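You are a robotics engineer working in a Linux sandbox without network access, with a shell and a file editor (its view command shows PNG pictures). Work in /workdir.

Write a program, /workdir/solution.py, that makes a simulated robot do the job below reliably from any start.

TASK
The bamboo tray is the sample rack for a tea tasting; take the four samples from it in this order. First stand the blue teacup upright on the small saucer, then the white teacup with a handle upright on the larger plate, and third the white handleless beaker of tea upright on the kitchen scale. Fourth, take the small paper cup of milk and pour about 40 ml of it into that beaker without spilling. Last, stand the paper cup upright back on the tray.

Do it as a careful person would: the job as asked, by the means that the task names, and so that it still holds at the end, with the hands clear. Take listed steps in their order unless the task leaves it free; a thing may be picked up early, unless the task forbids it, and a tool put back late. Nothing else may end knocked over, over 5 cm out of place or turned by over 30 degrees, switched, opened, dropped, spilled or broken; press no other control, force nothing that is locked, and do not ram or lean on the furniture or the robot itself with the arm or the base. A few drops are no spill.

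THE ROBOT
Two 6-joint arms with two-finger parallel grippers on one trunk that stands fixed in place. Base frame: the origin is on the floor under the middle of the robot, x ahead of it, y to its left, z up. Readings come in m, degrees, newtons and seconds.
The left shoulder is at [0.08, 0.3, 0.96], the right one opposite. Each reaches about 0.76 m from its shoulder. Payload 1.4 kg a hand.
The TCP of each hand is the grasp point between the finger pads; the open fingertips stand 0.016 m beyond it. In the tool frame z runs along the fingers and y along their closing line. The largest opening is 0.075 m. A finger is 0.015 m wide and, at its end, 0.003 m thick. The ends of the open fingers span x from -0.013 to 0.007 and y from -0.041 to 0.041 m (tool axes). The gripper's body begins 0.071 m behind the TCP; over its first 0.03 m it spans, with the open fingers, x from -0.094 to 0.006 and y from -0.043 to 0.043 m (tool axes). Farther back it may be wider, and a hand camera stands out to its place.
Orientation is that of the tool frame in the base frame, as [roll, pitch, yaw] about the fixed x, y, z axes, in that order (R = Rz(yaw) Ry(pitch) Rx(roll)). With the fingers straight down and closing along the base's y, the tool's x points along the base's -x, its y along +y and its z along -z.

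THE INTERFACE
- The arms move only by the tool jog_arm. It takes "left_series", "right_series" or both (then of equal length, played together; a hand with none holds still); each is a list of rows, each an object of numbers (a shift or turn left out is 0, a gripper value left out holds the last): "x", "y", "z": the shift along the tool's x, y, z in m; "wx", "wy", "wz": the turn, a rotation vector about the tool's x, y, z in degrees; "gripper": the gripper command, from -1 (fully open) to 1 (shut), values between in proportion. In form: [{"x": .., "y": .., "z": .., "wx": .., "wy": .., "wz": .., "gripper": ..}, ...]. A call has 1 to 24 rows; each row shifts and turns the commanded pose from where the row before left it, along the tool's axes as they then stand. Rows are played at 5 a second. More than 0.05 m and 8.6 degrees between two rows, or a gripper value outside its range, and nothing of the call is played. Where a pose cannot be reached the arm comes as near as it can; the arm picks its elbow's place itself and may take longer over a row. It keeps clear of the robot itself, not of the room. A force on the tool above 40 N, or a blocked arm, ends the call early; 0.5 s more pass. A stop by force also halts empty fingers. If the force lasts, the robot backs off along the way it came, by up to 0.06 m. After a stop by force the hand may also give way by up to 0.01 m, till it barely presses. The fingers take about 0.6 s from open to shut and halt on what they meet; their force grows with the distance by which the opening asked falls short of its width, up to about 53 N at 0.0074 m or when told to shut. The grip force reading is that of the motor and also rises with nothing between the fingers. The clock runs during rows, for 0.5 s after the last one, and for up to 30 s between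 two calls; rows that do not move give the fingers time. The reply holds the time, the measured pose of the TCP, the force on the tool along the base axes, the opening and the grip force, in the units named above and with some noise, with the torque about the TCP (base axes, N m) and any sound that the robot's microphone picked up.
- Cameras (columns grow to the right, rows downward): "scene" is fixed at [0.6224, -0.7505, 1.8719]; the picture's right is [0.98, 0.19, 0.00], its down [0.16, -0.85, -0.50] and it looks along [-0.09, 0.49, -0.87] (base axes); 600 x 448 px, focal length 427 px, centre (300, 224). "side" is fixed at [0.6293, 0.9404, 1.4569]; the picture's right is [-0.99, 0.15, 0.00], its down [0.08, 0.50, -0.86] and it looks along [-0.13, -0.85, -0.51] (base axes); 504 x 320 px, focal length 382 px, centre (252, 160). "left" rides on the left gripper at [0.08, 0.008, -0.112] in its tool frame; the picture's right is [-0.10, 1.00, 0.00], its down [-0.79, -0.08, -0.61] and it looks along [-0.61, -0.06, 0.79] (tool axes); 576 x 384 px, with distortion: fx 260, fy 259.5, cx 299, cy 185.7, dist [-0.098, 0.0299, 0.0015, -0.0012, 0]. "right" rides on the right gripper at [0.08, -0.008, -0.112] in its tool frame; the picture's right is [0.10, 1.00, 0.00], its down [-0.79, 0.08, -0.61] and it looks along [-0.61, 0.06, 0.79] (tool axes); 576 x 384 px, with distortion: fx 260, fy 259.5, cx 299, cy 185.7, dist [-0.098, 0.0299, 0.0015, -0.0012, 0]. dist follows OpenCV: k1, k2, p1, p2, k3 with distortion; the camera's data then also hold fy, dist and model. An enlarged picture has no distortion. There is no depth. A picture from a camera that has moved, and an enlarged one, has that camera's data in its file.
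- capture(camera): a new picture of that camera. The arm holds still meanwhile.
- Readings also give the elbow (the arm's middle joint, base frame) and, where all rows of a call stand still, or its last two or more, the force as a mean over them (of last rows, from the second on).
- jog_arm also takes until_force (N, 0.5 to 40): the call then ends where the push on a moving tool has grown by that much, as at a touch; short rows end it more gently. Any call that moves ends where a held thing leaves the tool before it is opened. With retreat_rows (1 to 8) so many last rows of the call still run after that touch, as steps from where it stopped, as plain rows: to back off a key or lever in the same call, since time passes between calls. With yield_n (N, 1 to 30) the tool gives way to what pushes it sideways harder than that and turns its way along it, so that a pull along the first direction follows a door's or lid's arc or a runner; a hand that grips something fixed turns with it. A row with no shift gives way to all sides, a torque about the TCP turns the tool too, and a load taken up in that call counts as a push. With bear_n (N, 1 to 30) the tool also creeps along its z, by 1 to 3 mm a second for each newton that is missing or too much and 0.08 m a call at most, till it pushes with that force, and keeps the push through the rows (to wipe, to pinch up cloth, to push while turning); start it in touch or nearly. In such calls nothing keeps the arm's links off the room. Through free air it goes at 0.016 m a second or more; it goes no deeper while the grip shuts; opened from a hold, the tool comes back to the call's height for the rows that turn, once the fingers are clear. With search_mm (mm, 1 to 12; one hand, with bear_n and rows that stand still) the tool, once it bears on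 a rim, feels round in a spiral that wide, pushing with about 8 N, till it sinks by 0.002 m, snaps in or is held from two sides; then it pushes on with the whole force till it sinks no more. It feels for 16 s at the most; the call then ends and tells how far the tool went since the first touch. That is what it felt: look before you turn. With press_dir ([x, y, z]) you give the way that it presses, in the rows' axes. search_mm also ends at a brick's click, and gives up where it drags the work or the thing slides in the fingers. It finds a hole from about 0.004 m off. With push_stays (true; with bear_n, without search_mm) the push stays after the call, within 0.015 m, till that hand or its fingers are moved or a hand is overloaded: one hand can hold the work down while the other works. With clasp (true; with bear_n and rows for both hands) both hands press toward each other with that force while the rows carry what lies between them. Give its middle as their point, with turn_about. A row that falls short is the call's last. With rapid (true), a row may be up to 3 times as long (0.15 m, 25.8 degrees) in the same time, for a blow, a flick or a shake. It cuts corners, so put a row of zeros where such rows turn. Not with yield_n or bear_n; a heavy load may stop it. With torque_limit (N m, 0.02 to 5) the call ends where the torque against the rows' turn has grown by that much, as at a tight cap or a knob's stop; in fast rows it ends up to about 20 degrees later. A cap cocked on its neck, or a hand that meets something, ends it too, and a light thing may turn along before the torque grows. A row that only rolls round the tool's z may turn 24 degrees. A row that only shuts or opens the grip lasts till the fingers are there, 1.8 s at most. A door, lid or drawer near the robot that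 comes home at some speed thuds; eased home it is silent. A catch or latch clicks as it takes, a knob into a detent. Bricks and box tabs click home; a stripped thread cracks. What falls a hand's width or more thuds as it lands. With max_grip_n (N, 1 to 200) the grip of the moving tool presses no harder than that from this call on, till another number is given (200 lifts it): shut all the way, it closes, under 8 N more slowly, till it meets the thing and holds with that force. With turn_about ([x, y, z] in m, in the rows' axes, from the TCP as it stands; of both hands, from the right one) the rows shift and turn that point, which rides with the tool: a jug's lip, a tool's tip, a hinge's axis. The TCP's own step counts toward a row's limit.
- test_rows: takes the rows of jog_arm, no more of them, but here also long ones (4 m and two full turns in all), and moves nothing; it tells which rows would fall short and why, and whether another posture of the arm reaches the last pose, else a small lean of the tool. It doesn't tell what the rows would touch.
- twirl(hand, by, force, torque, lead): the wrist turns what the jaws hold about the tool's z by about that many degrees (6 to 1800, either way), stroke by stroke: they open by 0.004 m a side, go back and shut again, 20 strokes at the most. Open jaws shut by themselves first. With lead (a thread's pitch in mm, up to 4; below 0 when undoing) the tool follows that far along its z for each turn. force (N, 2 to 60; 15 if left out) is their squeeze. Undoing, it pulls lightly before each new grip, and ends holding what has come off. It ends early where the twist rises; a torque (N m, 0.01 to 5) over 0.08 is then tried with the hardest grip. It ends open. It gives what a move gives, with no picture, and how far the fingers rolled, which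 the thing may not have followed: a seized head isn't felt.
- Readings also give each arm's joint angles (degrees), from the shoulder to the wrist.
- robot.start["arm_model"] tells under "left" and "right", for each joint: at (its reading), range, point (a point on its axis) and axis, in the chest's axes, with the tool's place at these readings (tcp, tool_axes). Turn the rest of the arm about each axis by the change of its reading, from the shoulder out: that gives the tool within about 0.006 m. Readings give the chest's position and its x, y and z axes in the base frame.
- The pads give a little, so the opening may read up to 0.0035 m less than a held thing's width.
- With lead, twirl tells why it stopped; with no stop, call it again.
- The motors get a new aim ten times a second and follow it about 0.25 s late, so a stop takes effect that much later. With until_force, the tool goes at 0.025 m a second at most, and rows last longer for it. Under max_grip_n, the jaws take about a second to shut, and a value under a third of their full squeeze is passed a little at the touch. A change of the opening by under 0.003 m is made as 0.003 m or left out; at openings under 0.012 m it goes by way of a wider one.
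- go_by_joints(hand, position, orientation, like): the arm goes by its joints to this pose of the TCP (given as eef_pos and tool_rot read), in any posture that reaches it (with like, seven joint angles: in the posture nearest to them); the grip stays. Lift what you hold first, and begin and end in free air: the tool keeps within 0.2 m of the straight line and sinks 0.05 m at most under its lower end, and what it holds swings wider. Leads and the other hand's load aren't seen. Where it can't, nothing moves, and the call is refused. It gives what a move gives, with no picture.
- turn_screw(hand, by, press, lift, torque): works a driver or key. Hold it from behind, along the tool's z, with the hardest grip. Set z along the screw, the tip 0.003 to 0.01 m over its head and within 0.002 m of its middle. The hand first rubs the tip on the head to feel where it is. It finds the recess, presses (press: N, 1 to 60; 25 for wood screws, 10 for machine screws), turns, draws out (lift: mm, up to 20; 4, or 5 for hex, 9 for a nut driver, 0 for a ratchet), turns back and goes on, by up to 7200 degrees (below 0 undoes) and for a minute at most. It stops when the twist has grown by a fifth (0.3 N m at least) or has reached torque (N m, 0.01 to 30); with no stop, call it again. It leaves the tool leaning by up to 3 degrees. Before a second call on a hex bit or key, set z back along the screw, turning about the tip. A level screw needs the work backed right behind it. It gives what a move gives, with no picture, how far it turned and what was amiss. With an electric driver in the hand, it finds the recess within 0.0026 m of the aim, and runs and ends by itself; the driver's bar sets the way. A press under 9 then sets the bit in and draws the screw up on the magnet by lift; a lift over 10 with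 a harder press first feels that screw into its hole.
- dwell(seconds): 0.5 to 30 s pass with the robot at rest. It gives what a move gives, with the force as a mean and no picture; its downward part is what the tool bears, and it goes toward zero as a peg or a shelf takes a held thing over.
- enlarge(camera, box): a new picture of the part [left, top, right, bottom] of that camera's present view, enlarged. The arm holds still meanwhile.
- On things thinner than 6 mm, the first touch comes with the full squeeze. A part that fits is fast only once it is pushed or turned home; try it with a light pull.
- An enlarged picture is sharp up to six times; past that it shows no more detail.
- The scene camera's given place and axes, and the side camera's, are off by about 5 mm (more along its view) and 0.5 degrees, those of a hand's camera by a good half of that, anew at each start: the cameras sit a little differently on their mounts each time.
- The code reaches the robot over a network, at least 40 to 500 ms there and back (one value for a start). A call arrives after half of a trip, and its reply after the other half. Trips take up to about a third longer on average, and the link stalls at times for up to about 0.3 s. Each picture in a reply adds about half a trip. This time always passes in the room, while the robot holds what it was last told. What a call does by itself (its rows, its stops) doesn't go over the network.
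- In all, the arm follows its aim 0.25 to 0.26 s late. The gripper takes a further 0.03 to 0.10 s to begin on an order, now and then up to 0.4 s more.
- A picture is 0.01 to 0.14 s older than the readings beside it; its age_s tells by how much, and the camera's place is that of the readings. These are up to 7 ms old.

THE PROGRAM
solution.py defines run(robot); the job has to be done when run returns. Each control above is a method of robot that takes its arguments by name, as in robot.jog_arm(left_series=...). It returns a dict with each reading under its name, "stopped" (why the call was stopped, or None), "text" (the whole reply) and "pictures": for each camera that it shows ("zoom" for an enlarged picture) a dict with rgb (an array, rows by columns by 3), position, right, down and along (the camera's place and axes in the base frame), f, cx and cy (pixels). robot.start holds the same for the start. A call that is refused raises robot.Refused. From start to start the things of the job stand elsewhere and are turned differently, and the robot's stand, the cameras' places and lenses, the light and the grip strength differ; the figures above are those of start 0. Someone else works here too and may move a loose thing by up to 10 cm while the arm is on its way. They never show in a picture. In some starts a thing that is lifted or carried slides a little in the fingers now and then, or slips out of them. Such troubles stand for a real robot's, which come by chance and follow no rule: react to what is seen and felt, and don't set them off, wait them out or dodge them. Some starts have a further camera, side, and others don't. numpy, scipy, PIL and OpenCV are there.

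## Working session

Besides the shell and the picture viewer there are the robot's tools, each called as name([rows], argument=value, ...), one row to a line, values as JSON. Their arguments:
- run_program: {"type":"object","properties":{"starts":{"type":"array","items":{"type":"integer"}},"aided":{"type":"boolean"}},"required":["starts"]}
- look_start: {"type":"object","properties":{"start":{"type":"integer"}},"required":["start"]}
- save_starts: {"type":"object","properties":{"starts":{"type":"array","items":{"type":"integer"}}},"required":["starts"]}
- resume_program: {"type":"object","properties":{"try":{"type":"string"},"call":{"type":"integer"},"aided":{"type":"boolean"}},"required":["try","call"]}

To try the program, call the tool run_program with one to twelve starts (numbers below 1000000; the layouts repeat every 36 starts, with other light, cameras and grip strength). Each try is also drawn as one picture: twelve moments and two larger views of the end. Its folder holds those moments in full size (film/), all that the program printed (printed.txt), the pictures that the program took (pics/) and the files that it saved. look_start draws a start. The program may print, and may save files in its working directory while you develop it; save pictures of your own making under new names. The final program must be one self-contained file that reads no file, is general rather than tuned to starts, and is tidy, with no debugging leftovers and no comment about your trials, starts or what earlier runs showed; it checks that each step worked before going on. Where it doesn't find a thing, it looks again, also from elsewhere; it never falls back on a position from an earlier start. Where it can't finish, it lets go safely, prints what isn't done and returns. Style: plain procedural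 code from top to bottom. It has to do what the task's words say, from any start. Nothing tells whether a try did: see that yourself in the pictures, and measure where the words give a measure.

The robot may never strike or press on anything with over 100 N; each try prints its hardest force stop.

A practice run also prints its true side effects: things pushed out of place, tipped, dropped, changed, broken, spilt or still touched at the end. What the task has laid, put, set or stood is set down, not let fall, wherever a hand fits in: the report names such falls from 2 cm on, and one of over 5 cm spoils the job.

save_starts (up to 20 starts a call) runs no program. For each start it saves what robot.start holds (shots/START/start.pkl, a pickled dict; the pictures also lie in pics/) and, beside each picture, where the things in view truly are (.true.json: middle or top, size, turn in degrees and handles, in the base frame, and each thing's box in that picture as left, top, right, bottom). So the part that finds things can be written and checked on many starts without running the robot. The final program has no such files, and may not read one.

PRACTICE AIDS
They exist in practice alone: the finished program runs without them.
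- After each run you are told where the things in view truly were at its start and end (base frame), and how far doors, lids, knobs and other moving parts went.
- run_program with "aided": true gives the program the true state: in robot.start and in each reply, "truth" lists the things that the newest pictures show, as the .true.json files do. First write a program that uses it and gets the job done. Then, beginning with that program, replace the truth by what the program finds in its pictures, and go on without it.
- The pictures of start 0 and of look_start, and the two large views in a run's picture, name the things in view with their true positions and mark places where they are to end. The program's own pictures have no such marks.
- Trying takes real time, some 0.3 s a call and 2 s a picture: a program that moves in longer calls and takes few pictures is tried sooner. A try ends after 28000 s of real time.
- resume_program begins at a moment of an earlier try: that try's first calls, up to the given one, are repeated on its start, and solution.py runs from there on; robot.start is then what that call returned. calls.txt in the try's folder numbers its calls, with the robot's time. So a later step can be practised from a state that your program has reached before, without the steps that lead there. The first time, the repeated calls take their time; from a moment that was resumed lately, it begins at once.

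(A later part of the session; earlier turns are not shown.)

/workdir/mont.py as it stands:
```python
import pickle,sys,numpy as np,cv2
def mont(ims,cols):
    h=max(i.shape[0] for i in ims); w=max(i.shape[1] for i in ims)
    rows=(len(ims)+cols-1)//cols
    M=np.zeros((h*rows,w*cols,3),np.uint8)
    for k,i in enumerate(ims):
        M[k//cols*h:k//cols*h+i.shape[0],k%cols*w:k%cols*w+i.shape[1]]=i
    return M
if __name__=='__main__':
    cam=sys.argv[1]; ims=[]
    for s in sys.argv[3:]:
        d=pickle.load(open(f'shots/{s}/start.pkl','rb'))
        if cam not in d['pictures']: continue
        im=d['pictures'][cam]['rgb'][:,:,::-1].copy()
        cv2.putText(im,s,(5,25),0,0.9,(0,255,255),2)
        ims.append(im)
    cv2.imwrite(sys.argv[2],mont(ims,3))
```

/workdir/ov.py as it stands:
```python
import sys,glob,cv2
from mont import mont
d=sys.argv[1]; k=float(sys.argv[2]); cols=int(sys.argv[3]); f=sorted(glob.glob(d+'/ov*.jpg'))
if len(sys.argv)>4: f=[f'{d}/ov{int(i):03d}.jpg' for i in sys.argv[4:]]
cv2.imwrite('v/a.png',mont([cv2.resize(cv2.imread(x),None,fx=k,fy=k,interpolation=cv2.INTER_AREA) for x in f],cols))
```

run_program(starts=[0,1,2,4,5,8,12,13], aided=true)

```text
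start 0: the program ran to its end; ended at 306 s after 223 calls; force stops 0; side effects: none; picture: runs/011_start0/film.png
truly, at the start (base frame, m): teacup middle [0.5, -0.122, 0.947], turned -90.0 degrees; saucer middle [0.44, -0.416, 0.918], turned -84.0 degrees; teacup middle [0.65, -0.122, 0.947], turned -90.0 degrees; side plate middle [0.666, -0.452, 0.92], turned 138.0 degrees; china beaker middle [0.65, 0.06, 0.955], turned 90.0 degrees; kitchen scale middle [0.654, 0.374, 0.919], turned -4.0 degrees; small paper cup middle [0.5, 0.06, 0.965], turned 90.0 degrees; bamboo tray middle [0.58, -0.03, 0.918], turned 90.0 degrees; left crockery cupboard door middle [0.427, 0.254, 0.51], turned to 0.0 degrees (shut 0.0, open 108.0); kitchen scale tare button middle [0.703, 0.284, 0.929], slid to -0.0 (shut 0.0, open 0.002); right crockery cupboard door middle [0.427, -0.194, 0.51], turned to 0.0 degrees (shut 0.0, open 108.0)
truly, at the end (base frame, m): teacup middle [0.431, -0.428, 0.945], turned -122.0 degrees; saucer middle [0.44, -0.416, 0.918], turned -84.0 degrees; teacup middle [0.661, -0.459, 0.947], turned -115.0 degrees; side plate middle [0.666, -0.452, 0.92], turned 138.0 degrees; china beaker middle [0.652, 0.391, 0.967], turned 115.0 degrees; kitchen scale middle [0.654, 0.374, 0.919], turned -4.0 degrees; small paper cup middle [0.561, -0.021, 0.965], turned 83.0 degrees; bamboo tray middle [0.58, -0.03, 0.918], turned 90.0 degrees
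truly, parts that move: left crockery cupboard door turns from 0 (shut) to 108 (open) degrees: 0 at the start, 0 to 0 on the way, 0 at the end; kitchen scale tare button slides from 0 (shut) to 2 (open) mm: -0 at the start, -0 to -0 on the way, -0 at the end; right crockery cupboard door turns from 0 (shut) to 108 (open) degrees: 0 at the start, 0 to 0 on the way, 0 at the end; kettle lid turns from 0 (shut) to 82 (open) degrees: -0 at the start, -0 to -0 on the way, -0 at the end
  37] true lip[  7 -14  43] 55
[176 242s]   glance scene 300
[177 243s]  tip 58.8 is 58.7 w5.2 room 30 lip[  5 -16  32] true lip[  8 -14  37] 60
[179 245s]   glance scene 300
[180 247s]  tip 63.5 is 63.6 w5.2 room 35 lip[  5 -16  26] true lip[  9 -13  31] 65
[182 249s]   glance scene 321
[184 251s]   glance scene 323
[186 254s]   glance scene 327
[188 256s]   glance scene 327
[189 257s]  tip 65.2 is 65.2 w5.0 room 37 lip[  6 -16  26] true lip[ 10 -14  32] 67
[191 259s]   glance scene 334
[193 262s]   glance scene 337
[195 264s]   glance scene 341
[197 266s]   glance scene 341
[201 275s]  tip 0.0 is 1.5 w5.0 room 18 lip[  10 -100   50] true lip[ 11 -95  55] 2
[202 275s]   glance scene 338
[204 277s]   glance scene 341
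[206 279s]   glance scene 341
[206 279s] PUT tray
[208 286s]   TRUTH MOVED tea bag [  0 -62   0]
[209 287s]   TRUTH MOVED tea bag [ 0 62  0]
[209 287s]   TRUTH MOVED tea bag [  0 -62   0]
[210 288s]   TRUTH MOVED tea bag [ 0 62  0]
[210 288s]   TRUTH MOVED tea bag [  0 -62   0]
[211 288s]   TRUTH MOVED tea bag [ 0 62  0]
[211 288s]   TRUTH MOVED tea bag [  0 -62   0]
[211 288s]   stays tray True q1.00 s0.85
[212 288s]   TRUTH MOVED tea bag [ 0 62  0]
[212 288s]   TRUTH MOVED tea bag [  0 -62   0]
[212 288s]   sight ov25 paper cup d [ 0 -1  0] tilt [0.1 0.5] q0.95 s0.66 
[212 288s]  hold l room 29 p[ 537  -34 1033] pitch 38 lag[  0   0 -18] r[1.2 2.1 0.2] w5.0 cup[556  -6 940] tilt 0.5 true[561 -21 940] 1
[213 290s]   TRUTH MOVED tea bag [ 0 62  0]
[213 290s]   TRUTH MOVED tea bag [  0 -62   0]
[214 291s]   TRUTH MOVED tea bag [ 0 62  0]
[214 291s]   TRUTH MOVED tea bag [  0 -62   0]
[215 292s]   TRUTH MOVED tea bag [ 0 62  0]
[215 292s]   TRUTH MOVED tea bag [  0 -62   0]
[216 293s]   TRUTH MOVED tea bag [ 0 62  0]
[216 293s]   TRUTH MOVED tea bag [  0 -62   0]
[217 294s]   TRUTH MOVED tea bag [ 0 62  0]
[217 294s]   TRUTH MOVED tea bag [  0 -62   0]
[217 294s]  lowered miss [ 0 -1 -1] l room 45 p[ 536  -34 1008] pitch 37 lag[ 0 -1  3] r[-0.7 -0.7  0. ] w5.0 cup[557  -7 915] tilt 1.0 true[561 -21 916] 1
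[218 296s]   TRUTH MOVED tea bag [ 0 62  0]
[218 296s]   TRUTH MOVED tea bag [  0 -62   0]
[219 298s]   TRUTH MOVED tea bag [ 0 62  0]
[219 298s]   TRUTH MOVED tea bag [  0 -62   0]
[223 306s] survey ov26 lost [] plate[-4  9] sauce[-3  7] tray[-4 13] scale[-2 16] blue [-8 11] white[-2  9] beake[-2 22] paper[-4 16]
The scale gained 41 g of milk.
[223 306s] END real 1009 blue [-2 -1  4] t0 white[0 5 6] t0 beake[-2 17 18] t0 paper[-19   9   6] t0

start 1: the program ran to its end; ended at 360 s after 260 calls; force stops 0; side effects: none; picture: runs/011_start1/film.png
truly, at the start (base frame, m): teacup middle [0.5, -0.022, 0.947], turned -90.0 degrees; saucer middle [0.431, -0.273, 0.918], turned 178.0 degrees; teacup middle [0.65, -0.022, 0.947], turned -90.0 degrees; side plate middle [0.725, -0.29, 0.92], turned -145.0 degrees; china beaker middle [0.65, 0.16, 0.955], turned 90.0 degrees; kitchen scale middle [0.731, 0.434, 0.919], turned 124.0 degrees; small paper cup middle [0.5, 0.16, 0.965], turned 90.0 degrees; bamboo tray middle [0.58, 0.07, 0.918], turned 90.0 degrees; left crockery cupboard door middle [0.427, 0.354, 0.51], turned to 0.0 degrees (shut 0.0, open 108.0); right crockery cupboard door middle [0.427, -0.094, 0.51], turned to 0.0 degrees (shut 0.0, open 108.0)
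truly, at the end (base frame, m): teacup middle [0.429, -0.286, 0.945], turned -105.0 degrees; saucer middle [0.431, -0.273, 0.918], turned 178.0 degrees; teacup middle [0.721, -0.297, 0.947], turned -106.0 degrees; side plate middle [0.725, -0.29, 0.92], turned -145.0 degrees; china beaker middle [0.688, 0.422, 0.967], turned 127.0 degrees; kitchen scale middle [0.731, 0.434, 0.919], turned 124.0 degrees; small paper cup middle [0.584, 0.074, 0.965], turned 86.0 degrees; bamboo tray middle [0.58, 0.07, 0.918], turned 90.0 degrees
truly, parts that move: left crockery cupboard door turns from 0 (shut) to 108 (open) degrees: 0 at the start, 0 to 0 on the way, 0 at the end; right crockery cupboard door turns from 0 (shut) to 108 (open) degrees: 0 at the start, 0 to 0 on the way, 0 at the end; kettle lid turns from 0 (shut) to 82 (open) degrees: -0 at the start, -0 to -0 on the way, -0 at the end; kitchen scale tare button slides from 0 (shut) to 2 (open) mm: -0 at the start, -0 to -0 on the way, -0 at the end
0 -3] tilt [-33.   -3.5] q0.94 s0.58 
[187 266s]  hold l room 22 p[ 707  321 1089] pitch 21 lag[ -1  -1 -12] r[0.  1.9 0.1] w6.2 cup[711 295 990] tilt 35.4 true[696 335 961] 35
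[188 266s]   sight ov28 beaker d [11 -2 -1] tilt [-0.1  0.2] q0.91 s0.44 REJECTED
[188 266s]   shift [ 11 -13   2] lean [ 0.9  0.  -1.6]
[191 270s]  tip 36.0 is 36.1 w6.2 room 17 lip[  2 -32  45] true lip[  2 -27  47] 36
[192 271s]  tip 43.0 is 43.0 w6.2 room 16 lip[  2 -26  43] true lip[  2 -21  45] 43
[194 273s]   glance scene 300
[195 275s]  tip 49.0 is 48.8 w6.2 room 15 lip[  3 -18  44] true lip[  4 -12  46] 49
[197 277s]   glance scene 300
[198 279s]  tip 54.2 is 53.9 w6.2 room 15 lip[  3 -15  45] true lip[ 4 -9 48] 54
[200 281s]   glance scene 300
[201 283s]  tip 58.8 is 58.6 w6.2 room 18 lip[  3 -15  40] true lip[ 4 -8 41] 58
[203 285s]   glance scene 300
[204 286s]  tip 63.5 is 63.4 w6.2 room 21 lip[  4 -15  39] true lip[ 5 -8 40] 63
[206 289s]   glance scene 315
[208 291s]   glance scene 319
[210 293s]   glance scene 319
[211 295s]  tip 66.2 is 66.0 w6.2 room 23 lip[  4 -15  37] true lip[ 5 -8 39] 65
[213 297s]   glance scene 325
[215 299s]   glance scene 326
[217 301s]   glance scene 326
[218 303s]  tip 68.1 is 67.7 w6.2 room 24 lip[  4 -15  38] true lip[ 6 -8 39] 67
[220 305s]   glance scene None
[221 305s]   glance side 334
[223 307s]   glance side 335
[225 310s]   glance side 335
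[226 311s]  tip 69.0 is 68.5 w5.9 room 25 lip[  4 -15  39] true lip[ 6 -8 40] 67
[228 313s]   glance side 337
[230 315s]   glance side 337
[231 317s]  tip 69.5 is 69.5 w5.9 room 25 lip[  4 -15  38] true lip[ 6 -8 38] 68
[233 319s]   glance side 341
[235 321s]   glance side 341
[239 331s]  tip 0.0 is 0.9 w5.9 room 26 lip[ 10 -97  38] true lip[ 10 -91  40] 2
[240 331s]   glance side 342
[242 333s]   glance side 342
[242 333s] PUT tray
[247 342s]   stays tray True q1.00 s0.75
[248 342s]   sight ov29 paper cup d [ 3 -1  2] tilt [ 0.2 -1.5] q0.97 s0.59 
[248 342s]  hold l room 58 p[ 580   30 1041] pitch 28 lag[  0   0 -19] r[0.7 2.1 0.1] w5.9 cup[597  61 947] tilt 1.5 true[582  75 945] 2
[254 349s]  lowered miss [ 1 -1  2] l room 56 p[ 578   31 1012] pitch 27 lag[0 0 3] r[-0.5 -0.7 -0.1] w5.9 cup[597  61 918] tilt 2.5 true[581  75 915] 4
[260 360s] survey ov30 lost [] plate[18 -5] sauce[19 -3] tray[15 -7] scale[12 -4] blue [ 20 -16] white[ 21 -14] beake[12 -8] paper[ 15 -13]
The scale gained 42 g of milk.
[260 360s] END real 1006 blue [1 0 4] t0 white[0 5 6] t0 beake[-43 -12  18] t0 paper[4 4 6] t0

start 2: the program ran to its end; ended at 287 s after 174 calls; force stops 0; side effects: none; picture: runs/011_start2/film.png
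truly, at the start (base frame, m): teacup middle [0.5, -0.022, 0.947], turned -90.0 degrees; saucer middle [0.467, -0.297, 0.918], turned -38.0 degrees; teacup middle [0.65, -0.022, 0.947], turned -90.0 degrees; side plate middle [0.738, -0.316, 0.92], turned -82.0 degrees; china beaker middle [0.65, 0.16, 0.955], turned 90.0 degrees; kitchen scale middle [0.593, 0.423, 0.919], turned -46.0 degrees; small paper cup middle [0.5, 0.16, 0.965], turned 90.0 degrees; bamboo tray middle [0.58, 0.07, 0.918], turned 90.0 degrees; kitchen scale tare button middle [0.569, 0.324, 0.929], slid to -0.0 (shut 0.0, open 0.002); left crockery cupboard door middle [0.427, 0.354, 0.51], turned to 0.0 degrees (shut 0.0, open 108.0); right crockery cupboard door middle [0.427, -0.094, 0.51], turned to 0.0 degrees (shut 0.0, open 108.0)
truly, at the end (base frame, m): teacup middle [0.465, -0.309, 0.945], turned -112.0 degrees; saucer middle [0.467, -0.297, 0.918], turned -38.0 degrees; teacup middle [0.727, -0.338, 0.947], turned -114.0 degrees; side plate middle [0.738, -0.316, 0.92], turned -82.0 degrees; china beaker middle [0.65, 0.16, 0.955], turned 90.0 degrees; kitchen scale middle [0.593, 0.423, 0.919], turned -46.0 degrees; small paper cup middle [0.5, 0.16, 0.965], turned 90.0 degrees; bamboo tray middle [0.58, 0.07, 0.918], turned 90.0 degrees; kitchen scale tare button middle [0.569, 0.324, 0.929], slid to -0.0 (shut 0.0, open 0.002)
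truly, parts that move: kitchen scale tare button slides from 0 (shut) to 2 (open) mm: -0 at the start, -0 to -0 on the way, -0 at the end; left crockery cupboard door turns from 0 (shut) to 108 (open) degrees: 0 at the start, 0 to 0 on the way, 0 at the end; right crockery cupboard door turns from 0 (shut) to 108 (open) degrees: 0 at the start, 0 to 0 on the way, 0 at the end; kettle lid turns from 0 (shut) to 82 (open) degrees: -0 at the start, -0 to -0 on the way, -0 at the end
  2   0 -10] lean [0. 3. 0.]
Interrupted: the beaker is not in front of the hand.
[129 202s] survey ov22 lost [] beake[  0 -12] paper[ -3 -14] plate[  1 -17] sauce[ -2 -13] tray[ 2 -9] scale[ 0 -7] blue [ -4 -27] white[  2 -26]
[129 202s] PICK beaker
[133 211s]   stays beaker True q0.97 s0.48
[134 211s]   sight ov23 beaker d [-1 12  5] tilt [2.  0.9] q0.34 s0.88 REJECTED
[134 211s]   shift [  2   0 -10] lean [0. 3. 0.]
Interrupted: the beaker is not in front of the hand.
[138 219s] survey ov24 lost [] beake[  0 -12] paper[ -3 -14] plate[  1 -17] sauce[ -2 -13] tray[ 2 -9] scale[ 0 -7] blue [ -5 -27] white[  2 -25]
[138 219s] PICK beaker
[142 229s]   stays beaker True q0.89 s0.49
[143 229s]   sight ov25 beaker d [-1 12  4] tilt [1.7 2. ] q0.36 s0.88 REJECTED
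[143 229s]   shift [  2   0 -10] lean [0. 3. 0.]
Interrupted: the beaker is not in front of the hand.
[147 236s] survey ov26 lost [] beake[  0 -12] paper[ -3 -14] plate[  1 -17] sauce[ -2 -13] tray[ 2 -9] scale[ 0 -7] blue [ -5 -27] white[  2 -25]
[147 236s] PICK beaker
[151 246s]   stays beaker True q0.92 s0.49
[152 246s]   sight ov27 beaker d [-3 12  6] tilt [-1.2  1. ] q0.44 s0.88 REJECTED
[152 246s]   shift [  2   0 -10] lean [0. 3. 0.]
Interrupted: the beaker is not in front of the hand.
[156 253s] survey ov28 lost [] beake[  0 -12] paper[ -3 -14] plate[  1 -16] sauce[ -2 -13] tray[ 2 -9] scale[ 0 -7] blue [ -4 -27] white[  2 -25]
[156 253s] PICK beaker
[160 262s]   stays beaker True q0.94 s0.48
[161 262s]   sight ov29 beaker d [ 1 11  5] tilt [ 2.2 -0.2] q0.31 s0.88 REJECTED
[161 262s]   shift [  2   0 -10] lean [0. 3. 0.]
Interrupted: the beaker is not in front of the hand.
[165 270s] survey ov30 lost [] beake[  0 -12] paper[ -2 -14] plate[  1 -17] sauce[ -2 -13] tray[ 2 -9] scale[ 0 -7] blue [ -4 -27] white[  2 -25]
[165 270s] PICK beaker
[169 279s]   stays beaker True q0.91 s0.48
[170 279s]   sight ov31 beaker d [1 8 3] tilt [0.1 2.6] q0.42 s0.88 REJECTED
[170 279s]   shift [  2   0 -10] lean [0. 3. 0.]
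Interrupted: the beaker is not in front of the hand.
[174 287s] survey ov32 lost [] beake[  0 -12] paper[ -3 -14] plate[  1 -17] sauce[ -2 -13] tray[ 2 -9] scale[ 0 -7] blue [ -5 -27] white[  2 -25]
The scale gained 0 g of milk.
Not done: the beaker is not in its place on the scale.
Not done: the paper cup is not in its place on the tray.
Not done: the beaker has less than 40 ml of milk.
[174 287s] END real 560 blue [3 0 4] t0 white[ -6 -10   6] t0 beake[  57 -263    6] t0 paper[-80  90   6] t0

start 4: the program ran to its end; ended at 382 s after 274 calls; force stops 0; side effects: none; picture: runs/011_start4/film.png
truly, at the start (base frame, m): teacup middle [0.5, -0.072, 0.947], turned -90.0 degrees; saucer middle [0.475, -0.345, 0.918], turned 33.0 degrees; teacup middle [0.65, -0.072, 0.947], turned -90.0 degrees; side plate middle [0.718, -0.403, 0.92], turned -110.0 degrees; china beaker middle [0.65, 0.11, 0.955], turned 90.0 degrees; kitchen scale middle [0.597, 0.435, 0.919], turned 59.0 degrees; small paper cup middle [0.5, 0.11, 0.965], turned 90.0 degrees; bamboo tray middle [0.58, 0.02, 0.918], turned 90.0 degrees; left crockery cupboard door middle [0.427, 0.304, 0.51], turned to 0.0 degrees (shut 0.0, open 108.0); kitchen scale tare button middle [0.699, 0.438, 0.929], slid to -0.0 (shut 0.0, open 0.002); right crockery cupboard door middle [0.427, -0.144, 0.51], turned to 0.0 degrees (shut 0.0, open 108.0)
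truly, at the end (base frame, m): teacup middle [0.47, -0.359, 0.945], turned -113.0 degrees; saucer middle [0.475, -0.345, 0.918], turned 33.0 degrees; teacup middle [0.713, -0.417, 0.947], turned -103.0 degrees; side plate middle [0.718, -0.403, 0.92], turned -110.0 degrees; china beaker middle [0.579, 0.446, 0.967], turned 122.0 degrees; kitchen scale middle [0.597, 0.435, 0.919], turned 59.0 degrees; small paper cup middle [0.556, 0.027, 0.965], turned 84.0 degrees; bamboo tray middle [0.58, 0.02, 0.918], turned 90.0 degrees; kitchen scale tare button middle [0.699, 0.438, 0.929], slid to -0.0 (shut 0.0, open 0.002)
truly, parts that move: left crockery cupboard door turns from 0 (shut) to 108 (open) degrees: 0 at the start, 0 to 0 on the way, 0 at the end; kitchen scale tare button slides from 0 (shut) to 2 (open) mm: -0 at the start, -0 to -0 on the way, -0 at the end; right crockery cupboard door turns from 0 (shut) to 108 (open) degrees: 0 at the start, 0 to 0 on the way, 0 at the end; top supply unit drawer slides from 0 (shut) to 475 (open) mm: 0 at the start, 0 to 0 on the way, 0 at the end; kettle lid turns from 0 (shut) to 82 (open) degrees: -0 at the start, -0 to -0 on the way, -0 at the end
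aker True q0.95 s0.86
[201 292s]  tip 36.0 is 36.0 w5.8 room 32 lip[  8 -31  44] true lip[ 10 -25  45] 36
[202 292s]   sight ov31 paper cup d [ 0  0 -1] tilt [-32.8  -9. ] q0.86 s0.70 
[202 292s]  hold l room 32 p[ 601  353 1083] pitch 34 lag[ -1   1 -14] r[0.2 2.4 0.3] w5.8 cup[607 330 993] tilt 36.4 true[605 363 964] 36
[203 292s]   sight ov32 beaker d [ 7 -4 -7] tilt [0.3 0.3] q0.79 s0.47 REJECTED
[203 292s]   shift [-9 -2  7] lean [ 1.1 -2.9 -1.3]
[204 293s]  tip 36.0 is 36.2 w5.8 room 34 lip[  9 -31  44] true lip[  9 -25  46] 36
[205 295s]  tip 43.0 is 42.5 w5.8 room 37 lip[  6 -24  42] true lip[  6 -19  45] 42
[207 297s]   glance scene 300
[208 299s]  tip 49.0 is 49.0 w5.8 room 41 lip[  5 -16  44] true lip[  4 -10  46] 48
[210 301s]   glance scene 300
[211 302s]  tip 54.2 is 54.2 w5.8 room 45 lip[  5 -14  47] true lip[ 4 -7 49] 53
[213 305s]   glance scene 300
[214 306s]  tip 58.8 is 58.6 w5.8 room 42 lip[  5 -13  40] true lip[ 3 -6 42] 58
[216 308s]   glance scene 300
[217 310s]  tip 63.5 is 63.2 w5.8 room 38 lip[  6 -13  40] true lip[ 3 -6 42] 62
[219 312s]   glance scene 308
[221 314s]   glance scene 310
[223 316s]   glance scene 315
[225 318s]   glance scene 315
[226 320s]  tip 66.7 is 66.7 w5.8 room 36 lip[  5 -13  38] true lip[ 1 -7 40] 65
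[228 322s]   glance scene 324
[230 324s]   glance scene 325
[232 326s]   glance scene 329
[234 328s]   glance scene 329
[235 330s]  tip 68.3 is 68.2 w5.5 room 35 lip[  6 -14  38] true lip[ 2 -7 39] 67
[237 332s]   glance scene 335
[239 334s]   glance scene 337
[241 336s]   glance scene 341
[243 339s]   glance scene 342
[245 341s]   glance scene 342
[249 350s]  tip 0.0 is 2.5 w5.5 room 20 lip[ 23 -94  59] true lip[ 26 -91  60] 3
[250 350s]   glance scene 341
[252 352s]   glance scene 342
[254 355s]   glance scene 342
[254 355s] PUT tray
[258 362s]   stays tray True q0.85 s0.82
[259 362s]   sight ov33 paper cup d [ 1 -1 -1] tilt [-1.  -1.4] q0.95 s0.69 
[259 362s]  hold l room 28 p[ 532    0 1029] pitch 42 lag[-4  3  1] r[0.1 0.6 0.4] w5.5 cup[551  28 942] tilt 1.7 true[554  27 942] 1
[268 372s]  lowered miss [ 0  0 -1] l room 41 p[ 533    1 1003] pitch 42 lag[-1  1  3] r[-0.5 -0.5 -0. ] w5.5 cup[552  29 915] tilt 2.0 true[555  27 916] 1
[274 382s] survey ov34 lost [] plate[-10  -6] sauce[-13  -7] tray[-8 -1] scale[-6 -1] blue [-10  -2] white[-7 -7] beake[-4  0] paper[-5  3]
The scale gained 42 g of milk.
[274 382s] END real 1135 blue [ 0 -2  4] t0 white[-2 -1  6] t0 beake[-18  11  18] t0 paper[-24   7   6] t0

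start 5: the program ran to its end; ended at 376 s after 294 calls; force stops 0; side effects: none; picture: runs/011_start5/film.png
truly, at the start (base frame, m): teacup middle [0.45, -0.072, 0.947], turned -90.0 degrees; saucer middle [0.428, -0.324, 0.918], turned -115.0 degrees; teacup middle [0.6, -0.072, 0.947], turned -90.0 degrees; side plate middle [0.747, -0.352, 0.92], turned -130.0 degrees; china beaker middle [0.6, 0.11, 0.955], turned 90.0 degrees; kitchen scale middle [0.617, 0.43, 0.919], turned 126.0 degrees; small paper cup middle [0.45, 0.11, 0.965], turned 90.0 degrees; bamboo tray middle [0.53, 0.02, 0.918], turned 90.0 degrees; kitchen scale tare button middle [0.654, 0.525, 0.929], slid to -0.0 (shut 0.0, open 0.002); kettle switch middle [0.551, -0.767, 0.948], turned to 0.0 degrees (shut 0.0, open 14.0)
truly, at the end (base frame, m): teacup middle [0.424, -0.337, 0.945], turned -107.0 degrees; saucer middle [0.428, -0.324, 0.918], turned -115.0 degrees; teacup middle [0.727, -0.356, 0.947], turned -106.0 degrees; side plate middle [0.747, -0.352, 0.92], turned -130.0 degrees; china beaker middle [0.601, 0.416, 0.967], turned 125.0 degrees; kitchen scale middle [0.617, 0.43, 0.919], turned 126.0 degrees; small paper cup middle [0.53, 0.024, 0.965], turned 82.0 degrees; bamboo tray middle [0.53, 0.02, 0.918], turned 90.0 degrees; kitchen scale tare button middle [0.654, 0.525, 0.929], slid to -0.0 (shut 0.0, open 0.002)
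truly, parts that move: kitchen scale tare button slides from 0 (shut) to 2 (open) mm: -0 at the start, -0 to -0 on the way, -0 at the end; kettle switch turns from 0 (shut) to 14 (open) degrees: 0 at the start, 0 to 0 on the way, 0 at the end; kettle lid turns from 0 (shut) to 82 (open) degrees: -0 at the start, -0 to -0 on the way, -0 at the end
 True q1.00 s0.80
[270 337s]   TRUTH MOVED tea bag [ 0 62  0]
[270 337s]   TRUTH MOVED tea bag [  0 -62   0]
[270 337s]   sight ov31 paper cup d [ 1 -1 -2] tilt [-0.9 -0.8] q0.86 s0.71 
[270 337s]  hold l room 31 p[ 522   -1 1031] pitch 47 lag[-3  2 -4] r[0.3 0.9 0.2] w4.6 cup[544  25 941] tilt 1.2 true[531  24 941] 0
[271 338s]   TRUTH MOVED tea bag [ 0 62  0]
[271 338s]   TRUTH MOVED tea bag [  0 -62   0]
[272 339s]   TRUTH MOVED tea bag [ 0 62  0]
[272 339s]   TRUTH MOVED tea bag [  0 -62   0]
[273 340s]   TRUTH MOVED tea bag [ 0 62  0]
[273 340s]   TRUTH MOVED tea bag [  0 -62   0]
[274 342s]   TRUTH MOVED tea bag [ 0 62  0]
[274 342s]   TRUTH MOVED tea bag [  0 -62   0]
[275 343s]   TRUTH MOVED tea bag [ 0 62  0]
[275 343s]   TRUTH MOVED tea bag [  0 -62   0]
[276 344s]   TRUTH MOVED tea bag [ 0 62  0]
[276 344s]   TRUTH MOVED tea bag [  0 -62   0]
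[277 345s]   TRUTH MOVED tea bag [ 0 62  0]
[277 345s]   TRUTH MOVED tea bag [  0 -62   0]
[277 345s]  lowered miss [ 0  0 -1] l room 45 p[ 521   -1 1005] pitch 47 lag[-2  1  3] r[-0.2 -0.3 -0.1] w4.6 cup[543  26 915] tilt 1.6 true[530  24 916] 1
[278 346s]   TRUTH MOVED tea bag [ 0 62  0]
[278 346s]   TRUTH MOVED tea bag [  0 -62   0]
[279 348s]   TRUTH MOVED tea bag [ 0 62  0]
[279 348s]   TRUTH MOVED tea bag [  0 -62   0]
[283 355s] survey ov32 lost ['white teacup'] plate[13  9] sauce[16 15] tray[13  6] scale[14  5] blue [13  6] white[4 8] beake[13  3] paper[14  6]
[284 355s] survey ov33 lost [] plate[13  9] sauce[16 15] tray[13  6] scale[14  5] blue [13  6] white[14 67] beake[13  3] paper[14  6]
[284 355s] PICK white teacup
[287 366s]   TRUTH MOVED tea bag [ 0 62  0]
[288 366s]   TRUTH MOVED tea bag [  0 -62   0]
[288 366s]   TRUTH MOVED tea bag [ 0 62  0]
[288 366s]   stays white teacup False q0.59 s0.64
Interrupted: the white teacup is no longer where it was.
[289 368s]   TRUTH MOVED tea bag [  0 -62   0]
[289 368s]   TRUTH MOVED tea bag [ 0 62  0]
[292 373s] survey ov34 lost ['white teacup'] plate[13  8] sauce[16 15] tray[13  6] scale[14  5] blue [13  6] white[14 67] beake[13  3] paper[14  6]
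[293 373s] survey ov35 lost ['white teacup'] plate[13  8] sauce[16 15] tray[13  6] scale[14  5] blue [13  6] white[14 67] beake[13  3] paper[14  6]
[294 373s] survey ov36 lost [] plate[13  8] sauce[16 15] tray[13  6] scale[14  5] blue [13  6] white[4 8] beake[13  3] paper[14  6]
The scale gained 42 g of milk.
[294 373s] END real 1306 blue [ 0 -1  4] t0 white[-16   8   6] t0 beake[-16 -14  18] t0 paper[0 4 6] t0

start 8: the program ran to its end; ended at 479 s after 376 calls; force stops 0; side effects: none; picture: runs/011_start8/film.png
truly, at the start (base frame, m): teacup middle [0.45, 0.028, 0.947], turned -90.0 degrees; saucer middle [0.397, -0.224, 0.918], turned -146.0 degrees; teacup middle [0.6, 0.028, 0.947], turned -90.0 degrees; side plate middle [0.713, -0.254, 0.92], turned 81.0 degrees; china beaker middle [0.6, 0.21, 0.955], turned 90.0 degrees; kitchen scale middle [0.432, 0.513, 0.919], turned 2.0 degrees; small paper cup middle [0.45, 0.21, 0.965], turned 90.0 degrees; bamboo tray middle [0.53, 0.12, 0.918], turned 90.0 degrees; kitchen scale tare button middle [0.491, 0.429, 0.929], slid to -0.0 (shut 0.0, open 0.002); kettle switch middle [0.551, -0.667, 0.948], turned to 0.0 degrees (shut 0.0, open 14.0); top supply unit drawer middle [0.575, -0.58, 0.779], slid to 0.0 (shut 0.0, open 0.475); kettle lid middle [0.649, -0.615, 1.125], turned to -0.0 degrees (shut 0.0, open 82.0); kettle middle [0.648, -0.643, 1.024], turned -90.0 degrees
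truly, at the end (base frame, m): teacup middle [0.393, -0.233, 0.945], turned -102.0 degrees; saucer middle [0.397, -0.224, 0.918], turned -146.0 degrees; teacup middle [0.708, -0.257, 0.947], turned -109.0 degrees; side plate middle [0.713, -0.254, 0.92], turned 81.0 degrees; china beaker middle [0.441, 0.53, 0.967], turned 140.0 degrees; kitchen scale middle [0.432, 0.513, 0.919], turned 2.0 degrees; small paper cup middle [0.51, 0.13, 0.965], turned 61.0 degrees; bamboo tray middle [0.53, 0.12, 0.918], turned 90.0 degrees; kitchen scale tare button middle [0.491, 0.429, 0.929], slid to -0.0 (shut 0.0, open 0.002); kettle switch middle [0.551, -0.667, 0.948], turned to 0.0 degrees (shut 0.0, open 14.0); kettle lid middle [0.649, -0.615, 1.125], turned to -0.0 degrees (shut 0.0, open 82.0); kettle middle [0.648, -0.643, 1.024], turned -90.0 degrees; kettle base middle [0.648, -0.612, 0.921], turned -90.0 degrees
truly, parts that move: kitchen scale tare button slides from 0 (shut) to 2 (open) mm: -0 at the start, -0 to -0 on the way, -0 at the end; kettle switch turns from 0 (shut) to 14 (open) degrees: 0 at the start, 0 to 0 on the way, 0 at the end; top supply unit drawer slides from 0 (shut) to 475 (open) mm: 0 at the start, 0 to 0 on the way, 0 at the end; kettle lid turns from 0 (shut) to 82 (open) degrees: -0 at the start, -0 to -0 on the way, -0 at the end
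 387s]  tip 36.0 is 36.0 w3.2 room 31 lip[ 20 -25  43] true lip[ 25 -24  48] 37
[306 387s]   sight ov33 paper cup d [ 7  2 -3] tilt [-24.8 -23.9] q0.91 s0.80 
[306 387s]  hold l room 31 p[ 494  453 1084] pitch 45 lag[ -2   0 -12] r[-0.1  1.8 -0.2] w3.2 cup[520 441 991] tilt 36.9 true[503 458 974] 37
[307 387s]   sight ov34 beaker d [-1 -1 -6] tilt [0.3 0.4] q0.95 s0.51 REJECTED
[307 387s]   shift [-2  5 -6] lean [ 2.4  1.6 -2.4]
[310 391s]  tip 36.0 is 36.5 w3.2 room 24 lip[ 19 -26  42] true lip[ 22 -25  51] 37
[312 395s]  tip 65.7 is 65.1 w3.2 room 28 lip[14 -7 28] true lip[13 -3 41] 66
[314 397s]   glance scene None
[315 397s]   glance side None
[319 406s]  tip 0.0 is 1.3 w3.2 room 4 lip[ 65 -77  43] true lip[ 68 -74  45] 2
[320 406s]   glance scene None
[321 406s]   glance side None
[321 406s] LOOKOUTS 3
[325 412s]   glance scene 331
[327 414s]   glance scene 331
[331 420s]   stays beaker True q0.93 s1.00
[334 425s]  tip 36.0 is 36.0 w3.2 room 20 lip[ 17 -27  42] true lip[ 22 -27  49] 38
[335 425s]   sight ov35 paper cup d [ 1 -1  0] tilt [-27.9 -19.4] q0.98 s0.80 
[335 425s]  hold l room 20 p[ 483  449 1086] pitch 47 lag[-1  0 -7] r[0.3 1.1 0.1] w3.2 cup[504 432 992] tilt 36.4 true[495 452 975] 38
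[336 425s]   sight ov36 beaker d [-1  0 -9] tilt [0.5 0. ] q0.89 s0.51 REJECTED
[336 425s]   shift [-2  5 -6] lean [ 2.4  1.6 -2.4]
[338 428s]  tip 36.0 is 36.2 w3.2 room 17 lip[ 17 -28  41] true lip[ 22 -27  50] 38
[340 432s]  tip 66.9 is 66.6 w2.9 room 21 lip[10 -9 23] true lip[ 16 -10  37] 69
[342 434s]   glance scene None
[343 434s]   glance side None
[347 443s]  tip 0.0 is 0.9 w2.6 room 7 lip[ 54 -83  37] true lip[ 58 -81  31] 4
[348 443s]   glance scene None
[349 443s]   glance side None
[349 443s] LOOKOUTS 3
[355 450s]   glance scene 345
[357 452s]   glance scene 345
[357 452s] PUT tray
[361 461s]   stays tray True q1.00 s0.90
[362 461s]   sight ov37 paper cup d [-3 -2 -6] tilt [-1.2  1.8] q0.97 s0.82 
[362 461s]  hold l room 13 p[ 482  106 1037] pitch 65 lag[-4  1  2] r[ 0.  -0.3  0.2] w2.6 cup[502 131 939] tilt 2.2 true[507 127 936] 3
[370 469s]  lowered miss [-1 -1 -1] l room 20 p[ 484  107 1013] pitch 65 lag[-4 -3  4] r[-0.7 -0.6 -0.1] w2.9 cup[504 132 915] tilt 2.0 true[510 130 916] 0
[376 479s] survey ov38 lost [] plate[-7  8] sauce[-4 15] tray[-4  6] scale[0 7] blue [-4  7] white[-5  1] beake[-1  5] paper[-5  4]
The scale gained 45 g of milk.
[376 479s] END real 1386 blue [-1  4  4] t0 white[-1  9  6] t0 beake[ 9 17 18] t0 paper[-20  10   6] t0

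start 12: the program ran to its end; ended at 338 s after 238 calls; force stops 0; side effects: none; picture: runs/011_start12/film.png
truly, at the start (base frame, m): teacup middle [0.45, -0.072, 0.947], turned -90.0 degrees; saucer middle [0.474, -0.26, 0.918], turned 83.0 degrees; teacup middle [0.6, -0.072, 0.947], turned -90.0 degrees; side plate middle [0.74, -0.382, 0.92], turned 173.0 degrees; china beaker middle [0.6, 0.11, 0.955], turned 90.0 degrees; kitchen scale middle [0.447, 0.41, 0.919], turned -167.0 degrees; small paper cup middle [0.45, 0.11, 0.965], turned 90.0 degrees; bamboo tray middle [0.53, 0.02, 0.918], turned 90.0 degrees; kitchen scale tare button middle [0.374, 0.482, 0.929], slid to -0.0 (shut 0.0, open 0.002); kettle switch middle [0.551, -0.767, 0.948], turned to 0.0 degrees (shut 0.0, open 14.0)
truly, at the end (base frame, m): teacup middle [0.472, -0.277, 0.945], turned -104.0 degrees; saucer middle [0.474, -0.26, 0.918], turned 82.0 degrees; teacup middle [0.727, -0.394, 0.947], turned -95.0 degrees; side plate middle [0.74, -0.382, 0.92], turned 173.0 degrees; china beaker middle [0.456, 0.381, 0.967], turned 125.0 degrees; kitchen scale middle [0.447, 0.41, 0.919], turned -167.0 degrees; small paper cup middle [0.529, 0.018, 0.965], turned 74.0 degrees; bamboo tray middle [0.53, 0.02, 0.918], turned 90.0 degrees; kitchen scale tare button middle [0.374, 0.482, 0.929], slid to -0.0 (shut 0.0, open 0.002); kettle switch middle [0.551, -0.767, 0.948], turned to 0.0 degrees (shut 0.0, open 14.0); kettle lid middle [0.649, -0.715, 1.125], turned to -0.0 degrees (shut 0.0, open 82.0)
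truly, parts that move: kitchen scale tare button slides from 0 (shut) to 2 (open) mm: -0 at the start, -0 to -0 on the way, -0 at the end; kettle switch turns from 0 (shut) to 14 (open) degrees: 0 at the start, 0 to 0 on the way, 0 at the end; kettle lid turns from 0 (shut) to 82 (open) degrees: -0 at the start, -0 to -0 on the way, -0 at the end
  1 -2] tilt [-32.2 -10.4] q0.93 s0.70 
[163 236s]  hold l room 52 p[ 473  280 1084] pitch 36 lag[ -1   0 -12] r[0.3 2.2 0. ] w5.0 cup[483 258 991] tilt 36.2 true[485 288 966] 36
[164 236s]   sight ov24 beaker d [ 1  3 -2] tilt [-0.1  0.2] q0.94 s0.44 REJECTED
[164 236s]   shift [-11  -2  -5] lean [ 2.6  0.8 -2.5]
[165 238s]  tip 36.0 is 36.2 w5.0 room 51 lip[  9 -32  44] true lip[ 10 -37  51] 36
[166 239s]  tip 43.0 is 43.0 w5.0 room 54 lip[  8 -26  46] true lip[  8 -32  53] 43
[168 241s]   glance side 300
[169 243s]  tip 49.0 is 48.7 w5.0 room 56 lip[  6 -17  47] true lip[  7 -23  54] 48
[171 245s]   glance side 300
[172 247s]  tip 54.2 is 54.2 w5.0 room 50 lip[  6 -15  46] true lip[  6 -21  54] 54
[174 250s]   glance side 300
[175 251s]  tip 58.8 is 58.6 w5.0 room 46 lip[  5 -14  44] true lip[  5 -19  52] 58
[177 254s]   glance side 300
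[178 255s]  tip 63.5 is 63.6 w5.0 room 41 lip[  7 -14  41] true lip[  7 -19  50] 63
[180 258s]   glance side 313
[182 260s]   glance side 315
[184 262s]   glance side 316
[186 264s]   glance side 316
[187 266s]  tip 66.6 is 66.7 w5.0 room 39 lip[  7 -14  39] true lip[  7 -19  48] 66
[189 268s]   glance side 331
[191 271s]   glance side 333
[193 273s]   glance side 337
[195 275s]   glance side 337
[196 277s]  tip 67.1 is 67.1 w5.0 room 38 lip[  7 -14  40] true lip[  6 -19  49] 67
[198 279s]   glance side 337
[199 281s]  tip 67.6 is 67.6 w4.7 room 38 lip[  7 -14  40] true lip[  7 -19  48] 67
[201 283s]   glance side 338
[203 285s]   glance side 341
[205 288s]   glance side 343
[207 290s]   glance side 340
[209 292s]   glance side 343
[211 295s]   glance side 343
[215 305s]  tip 0.0 is 1.9 w4.7 room 39 lip[ 27 -95  54] true lip[  30 -101   57] 2
[216 305s]   glance side 342
[218 307s]   glance side 343
[220 309s]   glance side 343
[220 309s] PUT tray
[224 317s]   stays tray True q1.00 s0.78
[225 317s]   sight ov25 paper cup d [-1 -2  0] tilt [-0.6 -0.1] q0.89 s0.69 
[225 317s]  hold l room 34 p[ 496  -11 1037] pitch 47 lag[-2  3 -3] r[0.2 0.8 0.3] w4.7 cup[519  13 946] tilt 0.6 true[528  17 946] 1
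[232 326s]  lowered miss [-1  0 -1] l room 48 p[ 497   -8 1005] pitch 47 lag[-1  0  3] r[-0.4 -0.5  0.1] w4.7 cup[521  15 915] tilt 0.7 true[528  18 916] 1
[238 338s] survey ov26 lost [] plate[-7 -1] sauce[-7 -8] tray[-10  -4] scale[-11  -7] blue [-8 -1] white[-6  0] beake[-10  -7] paper[-9 -1]
The scale gained 43 g of milk.
[238 338s] END real 1123 blue [ 1 -4  4] t0 white[-12   1   6] t0 beake[  9 -29  18] t0 paper[-1 -2  6] t0

start 13: the program ran to its end; ended at 316 s after 253 calls; force stops 0; side effects: spilled 10 ml or g; something was spilt; picture: runs/011_start13/film.png
truly, at the start (base frame, m): teacup middle [0.5, -0.122, 0.947], turned -90.0 degrees; saucer middle [0.476, -0.452, 0.918], turned -37.0 degrees; teacup middle [0.65, -0.122, 0.947], turned -90.0 degrees; side plate middle [0.721, -0.38, 0.92], turned 30.0 degrees; china beaker middle [0.65, 0.06, 0.955], turned 90.0 degrees; kitchen scale middle [0.711, 0.367, 0.919], turned 109.0 degrees; small paper cup middle [0.5, 0.06, 0.965], turned 90.0 degrees; bamboo tray middle [0.58, -0.03, 0.918], turned 90.0 degrees; left crockery cupboard door middle [0.427, 0.254, 0.51], turned to 0.0 degrees (shut 0.0, open 108.0); right crockery cupboard door middle [0.427, -0.194, 0.51], turned to 0.0 degrees (shut 0.0, open 108.0)
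truly, at the end (base frame, m): teacup middle [0.47, -0.464, 0.945], turned -124.0 degrees; saucer middle [0.476, -0.452, 0.918], turned -37.0 degrees; teacup middle [0.714, -0.391, 0.947], turned -93.0 degrees; side plate middle [0.721, -0.38, 0.92], turned 30.0 degrees; china beaker middle [0.663, 0.359, 0.967], turned 112.0 degrees; kitchen scale middle [0.711, 0.367, 0.919], turned 109.0 degrees; small paper cup middle [0.579, -0.034, 0.965], turned 91.0 degrees; bamboo tray middle [0.58, -0.03, 0.918], turned 90.0 degrees
truly, parts that move: left crockery cupboard door turns from 0 (shut) to 108 (open) degrees: 0 at the start, 0 to 0 on the way, 0 at the end; right crockery cupboard door turns from 0 (shut) to 108 (open) degrees: 0 at the start, 0 to 0 on the way, 0 at the end; kettle lid turns from 0 (shut) to 82 (open) degrees: -0 at the start, -0 to -0 on the way, -0 at the end; kettle switch turns from 0 (shut) to 14 (open) degrees: 0 at the start, 0 to 0 on the way, 0 at the end; kitchen scale tare button slides from 0 (shut) to 2 (open) mm: -0 at the start, -0 to -0 on the way, -0 at the end
]   glance scene 300
[176 228s]   stays beaker True q0.90 s0.70
[180 235s]  tip 36.0 is 35.9 w6.4 room 19 lip[  0 -32  45] true lip[  5 -29  45] 36
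[181 235s]   sight ov28 paper cup d [ 2  0 -1] tilt [-33.3  -1.2] q0.95 s0.64 
[181 235s]  hold l room 19 p[ 663  271 1086] pitch 27 lag[  0   0 -22] r[0.2 3.  0.2] w6.4 cup[664 246 994] tilt 35.6 true[668 270 963] 36
[182 235s]   sight ov29 beaker d [ 5 -3  0] tilt [-0.2  0.1] q0.76 s0.47 REJECTED
[182 235s]   shift [-6  2  3] lean [ 1.   0.  -1.4]
[185 238s]  tip 36.0 is 36.1 w6.4 room 17 lip[ -1 -33  45] true lip[  3 -30  47] 36
[186 239s]  tip 43.0 is 42.6 w6.4 room 18 lip[  0 -25  43] true lip[  3 -21  45] 43
[188 241s]   glance scene None
[189 241s]   glance side 300
[190 243s]  tip 49.0 is 48.7 w6.4 room 18 lip[ -1 -17  46] true lip[  3 -13  47] 49
[192 245s]   glance side 300
[193 246s]  tip 54.2 is 54.1 w6.4 room 20 lip[  1 -14  46] true lip[ 5 -9 47] 54
[195 249s]   glance side 300
[196 250s]  tip 58.8 is 58.6 w6.4 room 23 lip[  2 -14  43] true lip[  7 -10  45] 59
[198 252s]   glance side 301
[200 254s]   glance side 301
[201 255s]  tip 63.4 is 63.3 w6.4 room 27 lip[  3 -13  37] true lip[ 8 -9 38] 64
[203 257s]   glance side 315
[205 259s]   glance side 317
[207 261s]   glance side 321
[209 263s]   glance side 321
[210 264s]  tip 65.8 is 65.7 w6.1 room 30 lip[  3 -14  36] true lip[  8 -10  38] 66
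[212 266s]   glance side 329
[214 268s]   glance side 333
[216 270s]   glance side 333
[217 271s]  tip 66.8 is 66.6 w6.1 room 31 lip[  3 -14  34] true lip[  9 -10  36] 67
[219 273s]   glance side 336
[221 275s]   glance side 341
[223 277s]   glance side 341
[227 285s]  tip 0.0 is 1.1 w6.1 room 22 lip[  1 -96  43] true lip[  3 -93  46] 3
[228 285s]   glance side 338
[230 287s]   glance side 341
[232 289s]   glance side 341
[232 289s] PUT tray
[237 297s]   stays tray True q0.94 s0.85
[238 297s]   sight ov30 paper cup d [ 0 -2 -1] tilt [-1.6 -0.7] q0.95 s0.66 
[238 297s]  hold l room 22 p[ 560  -55 1037] pitch 34 lag[-2  2  5] r[-0.5  0.4  0. ] w6.1 cup[578 -29 947] tilt 1.8 true[579 -33 944] 3
[247 305s]  lowered miss [ 0 -1  1] l room 37 p[ 558  -53 1007] pitch 34 lag[ 0 -1  3] r[-0.6 -0.5 -0.2] w6.1 cup[577 -27 917] tilt 1.5 true[578 -31 914] 3
[253 316s] survey ov31 lost [] plate[-4  5] sauce[-7  4] tray[-4  5] scale[-4  6] blue [-3  3] white[-3  2] beake[-2  8] paper[-2  7]
The scale gained 41 g of milk.
[253 316s] END real 1161 blue [ 1 -1  4] t0 white[-6  2  6] t0 beake[-48  -8  18] t0 paper[-1 -4  6] t0
```

```bash
cd /workdir && grep -v "tea bag" runs/011_start13/printed.txt | head -62 | cut -c1-190; python3 ov.py runs/011_start2 .9 2 21 23 25 27
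```

```text
[4 7s] mount [ 2 -2  2]
[11 19s] mount [-2  1  0]
[15 24s] survey ov1 lost [] blue [-3  5] beake[-2  7] white[-2  5] paper[-3  7] plate[-4  5] sauce[-6  4] tray[-4  5] scale[-4  5]
[15 24s] PICK blue teacup
[16 24s] handle ov2 -93 -90.0
[20 37s]   stays blue teacup True q0.92 s0.61
[21 37s]   sight ov3 blue teacup d [  3 -10 -21] tilt [-0.3  3. ] q0.64 s0.87 
[21 37s]   shift [-7 10  9] lean [ 0.7  0.2 -0.7]
[28 43s]   sight ov4 blue teacup d [0 1 3] tilt [0.1 0.1] q0.60 s0.93 
[28 43s]   shift [-7  9  5] lean [ 0.8  0.1 -0.8]
[31 46s]  shut r room 62 p[484 -68 973] pitch 45 lag[2 0 8] r[ 0.  -1.4 -0.2] w5.2
[35 50s]   sight ov5 blue teacup d [ 2  4 -1] tilt [4.4 3.8] q0.91 s0.73 
[35 50s]  hold r room 58 p[ 479  -68 1004] pitch 46 lag[-10  -4 -14] r[-1.2  2.9 -0.1] w5.2 cup[494 -99 945] tilt 5.8 true[ 500 -106  939] 5
[35 50s] PUT saucer
[39 58s]   stays saucer True q1.00 s0.48
[40 58s]   sight ov6 blue teacup d [0 1 0] tilt [ 0.6 -0.4] q0.93 s0.73 
[40 58s]  hold r room 64 p[ 477 -407 1001] pitch 43 lag[ -7   4 -13] r[1.6 3.  0. ] w5.2 cup[ 470 -445  945] tilt 0.8 true[ 475 -454  943] 2
[41 58s]   sight ov7 saucer d [-2  6 -3] tilt [0.1 0.2] q1.00 s0.42 
[41 58s]   shift [-5  3  8] lean [ 0.9 -0.1 -0.8]
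[47 64s]  lowered miss [ 2 -1  2] r room 59 p[ 480 -410  972] pitch 43 lag[ 0 -1  3] r[-0.2 -0.9 -0.2] w5.2 cup[ 473 -449  916] tilt 0.9 true[ 475 -452  912] 3
[53 71s] survey ov8 lost [] beake[-2  7] white[-2  5] paper[-3  7] plate[-4  5] sauce[-8  4] tray[-4  5] scale[-4  5] blue [-3  3]
[53 71s] PICK white teacup
[54 71s] handle ov9 -93 -90.0
[58 81s]   stays white teacup True q0.94 s0.56
[59 81s]   sight ov10 white teacup d [-3 -7  2] tilt [0.4 1.9] q0.88 s0.83 
[59 81s]   shift [-6 10  5] lean [ 1.3 -1.8 -1.7]
[63 84s]   sight ov11 white teacup d [0 1 0] tilt [-0.1  0.5] q0.84 s0.89 
[63 84s]   shift [-6  9  5] lean [ 1.4 -2.3 -1.7]
[66 88s]  shut r room 37 p[639 -68 974] pitch 31 lag[ 3 -2 13] r[-0.4 -1.7 -0.5] w6.4
[69 92s]   sight ov12 white teacup d [6 7 1] tilt [7.4 1.9] q0.97 s0.77 
[69 92s]  hold r room 34 p[633 -66 999] pitch 33 lag[ -8  -5 -30] r[-1.6  4.4 -0.4] w6.4 cup[645 -95 940] tilt 7.7 true[ 649 -107  931] 7
[69 92s] PUT plate
  !! 71 jog_arm stopped in row 10 (right hand): the held thing left the tool; the commanded pose is now the measured one None
Interrupted: the right arm stopped short: stopped in row 10 (right hand): the held thing left the tool; the commanded pose is now the measured one.
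[77 105s] survey ov13 lost [] beake[-1  7] paper[-2  7] plate[-4  5] sauce[-7  4] tray[-4  5] scale[-4  5] blue [-3  3] white[-2  5]
[77 105s] PICK white teacup
[78 105s] handle ov14 -93 -90.0
[82 115s]   stays white teacup True q0.91 s0.56
[83 115s]   sight ov15 white teacup d [-1  3  0] tilt [ 0.6 -0.6] q0.88 s0.83 
[83 115s]   shift [-4  7  5] lean [ 1.6 -1.5 -2.1]
[88 119s]   sight ov16 white teacup d [1 0 1] tilt [0.1 0.2] q0.82 s0.89 
[88 119s]   shift [-6  7  4] lean [ 1.7 -1.7 -2.2]
[91 123s]  shut r room 35 p[ 665 -120  972] pitch 31 lag[ 2 -4 12] r[-0.5 -1.6 -0.7] w7.0
[93 125s]   sight ov17 white teacup d [ 1  7 -3] tilt [8.7 3.4] q0.90 s0.77 
[93 125s]  hold r room 30 p[ 659 -117  998] pitch 32 lag[ -6  -2 -27] r[-0.8  3.9 -0.1] w6.4 cup[ 666 -145  938] tilt 9.4 true[ 669 -155  927] 9
[93 125s] PUT plate
[98 132s]   stays plate True q1.00 s0.54
[99 132s]   sight ov18 white teacup d [0 0 0] tilt [-0.4 -0.8] q0.84 s0.79 
[99 132s]  hold r room 18 p[ 703 -335  999] pitch 31 lag[ -7   5 -16] r[ 1.1  3.4 -0.2] w6.4 cup[ 708 -373  944] tilt 0.9 true[ 709 -377  943] 1
[106 139s]  lowered miss [ 3  1 -1] r room 31 p[ 706 -336  970] pitch 29 lag[4 2 3] r[ 0.  -1.4  0.2] w6.4 cup[ 713 -374  915] tilt 2.7 true[ 714 -378  915] 3
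[112 149s] survey ov19 lost [] beake[-1  8] paper[-2  7] plate[-4  5] sauce[-8  4] tray[-4  5] scale[-4  6] blue [-3  3] white[-3  2]
[112 149s] PICK beaker
[116 158s]   stays beaker True q0.98 s0.90
[117 158s]   sight ov20 beaker d [  1   3 -18] tilt [1.4 2.3] q0.85 s0.82 
[117 158s]   shift [-4  0  6] lean [ 0.4  0.4 -0.6]
[122 162s]   sight ov21 beaker d [1 1 2] tilt [0.5 0.4] q0.73 s0.85 
[122 162s]   shift [-6  0  4] lean [ 0.6 -0.1 -0.9]
[129 169s]  shut l room 31 p[661 107 985] pitch 34 lag[-1 -4  6] r[-0.8 -0.3 -0.5] w7.5
[133 173s]   sight ov22 beaker d [-1  4 -3] tilt [ 2.2 -0.3] q0.75 s0.82 
[133 173s]  hold l room 18 p[ 662  110 1014] pitch 34 lag[ -9   3 -24] r[ 1.8  4.3 -0.1] w7.2 cup[648  74 942] tilt 2.2 true[650  66 939] 2
[133 173s] PUT scale
[138 181s]   stays scale True q1.00 s0.83
```

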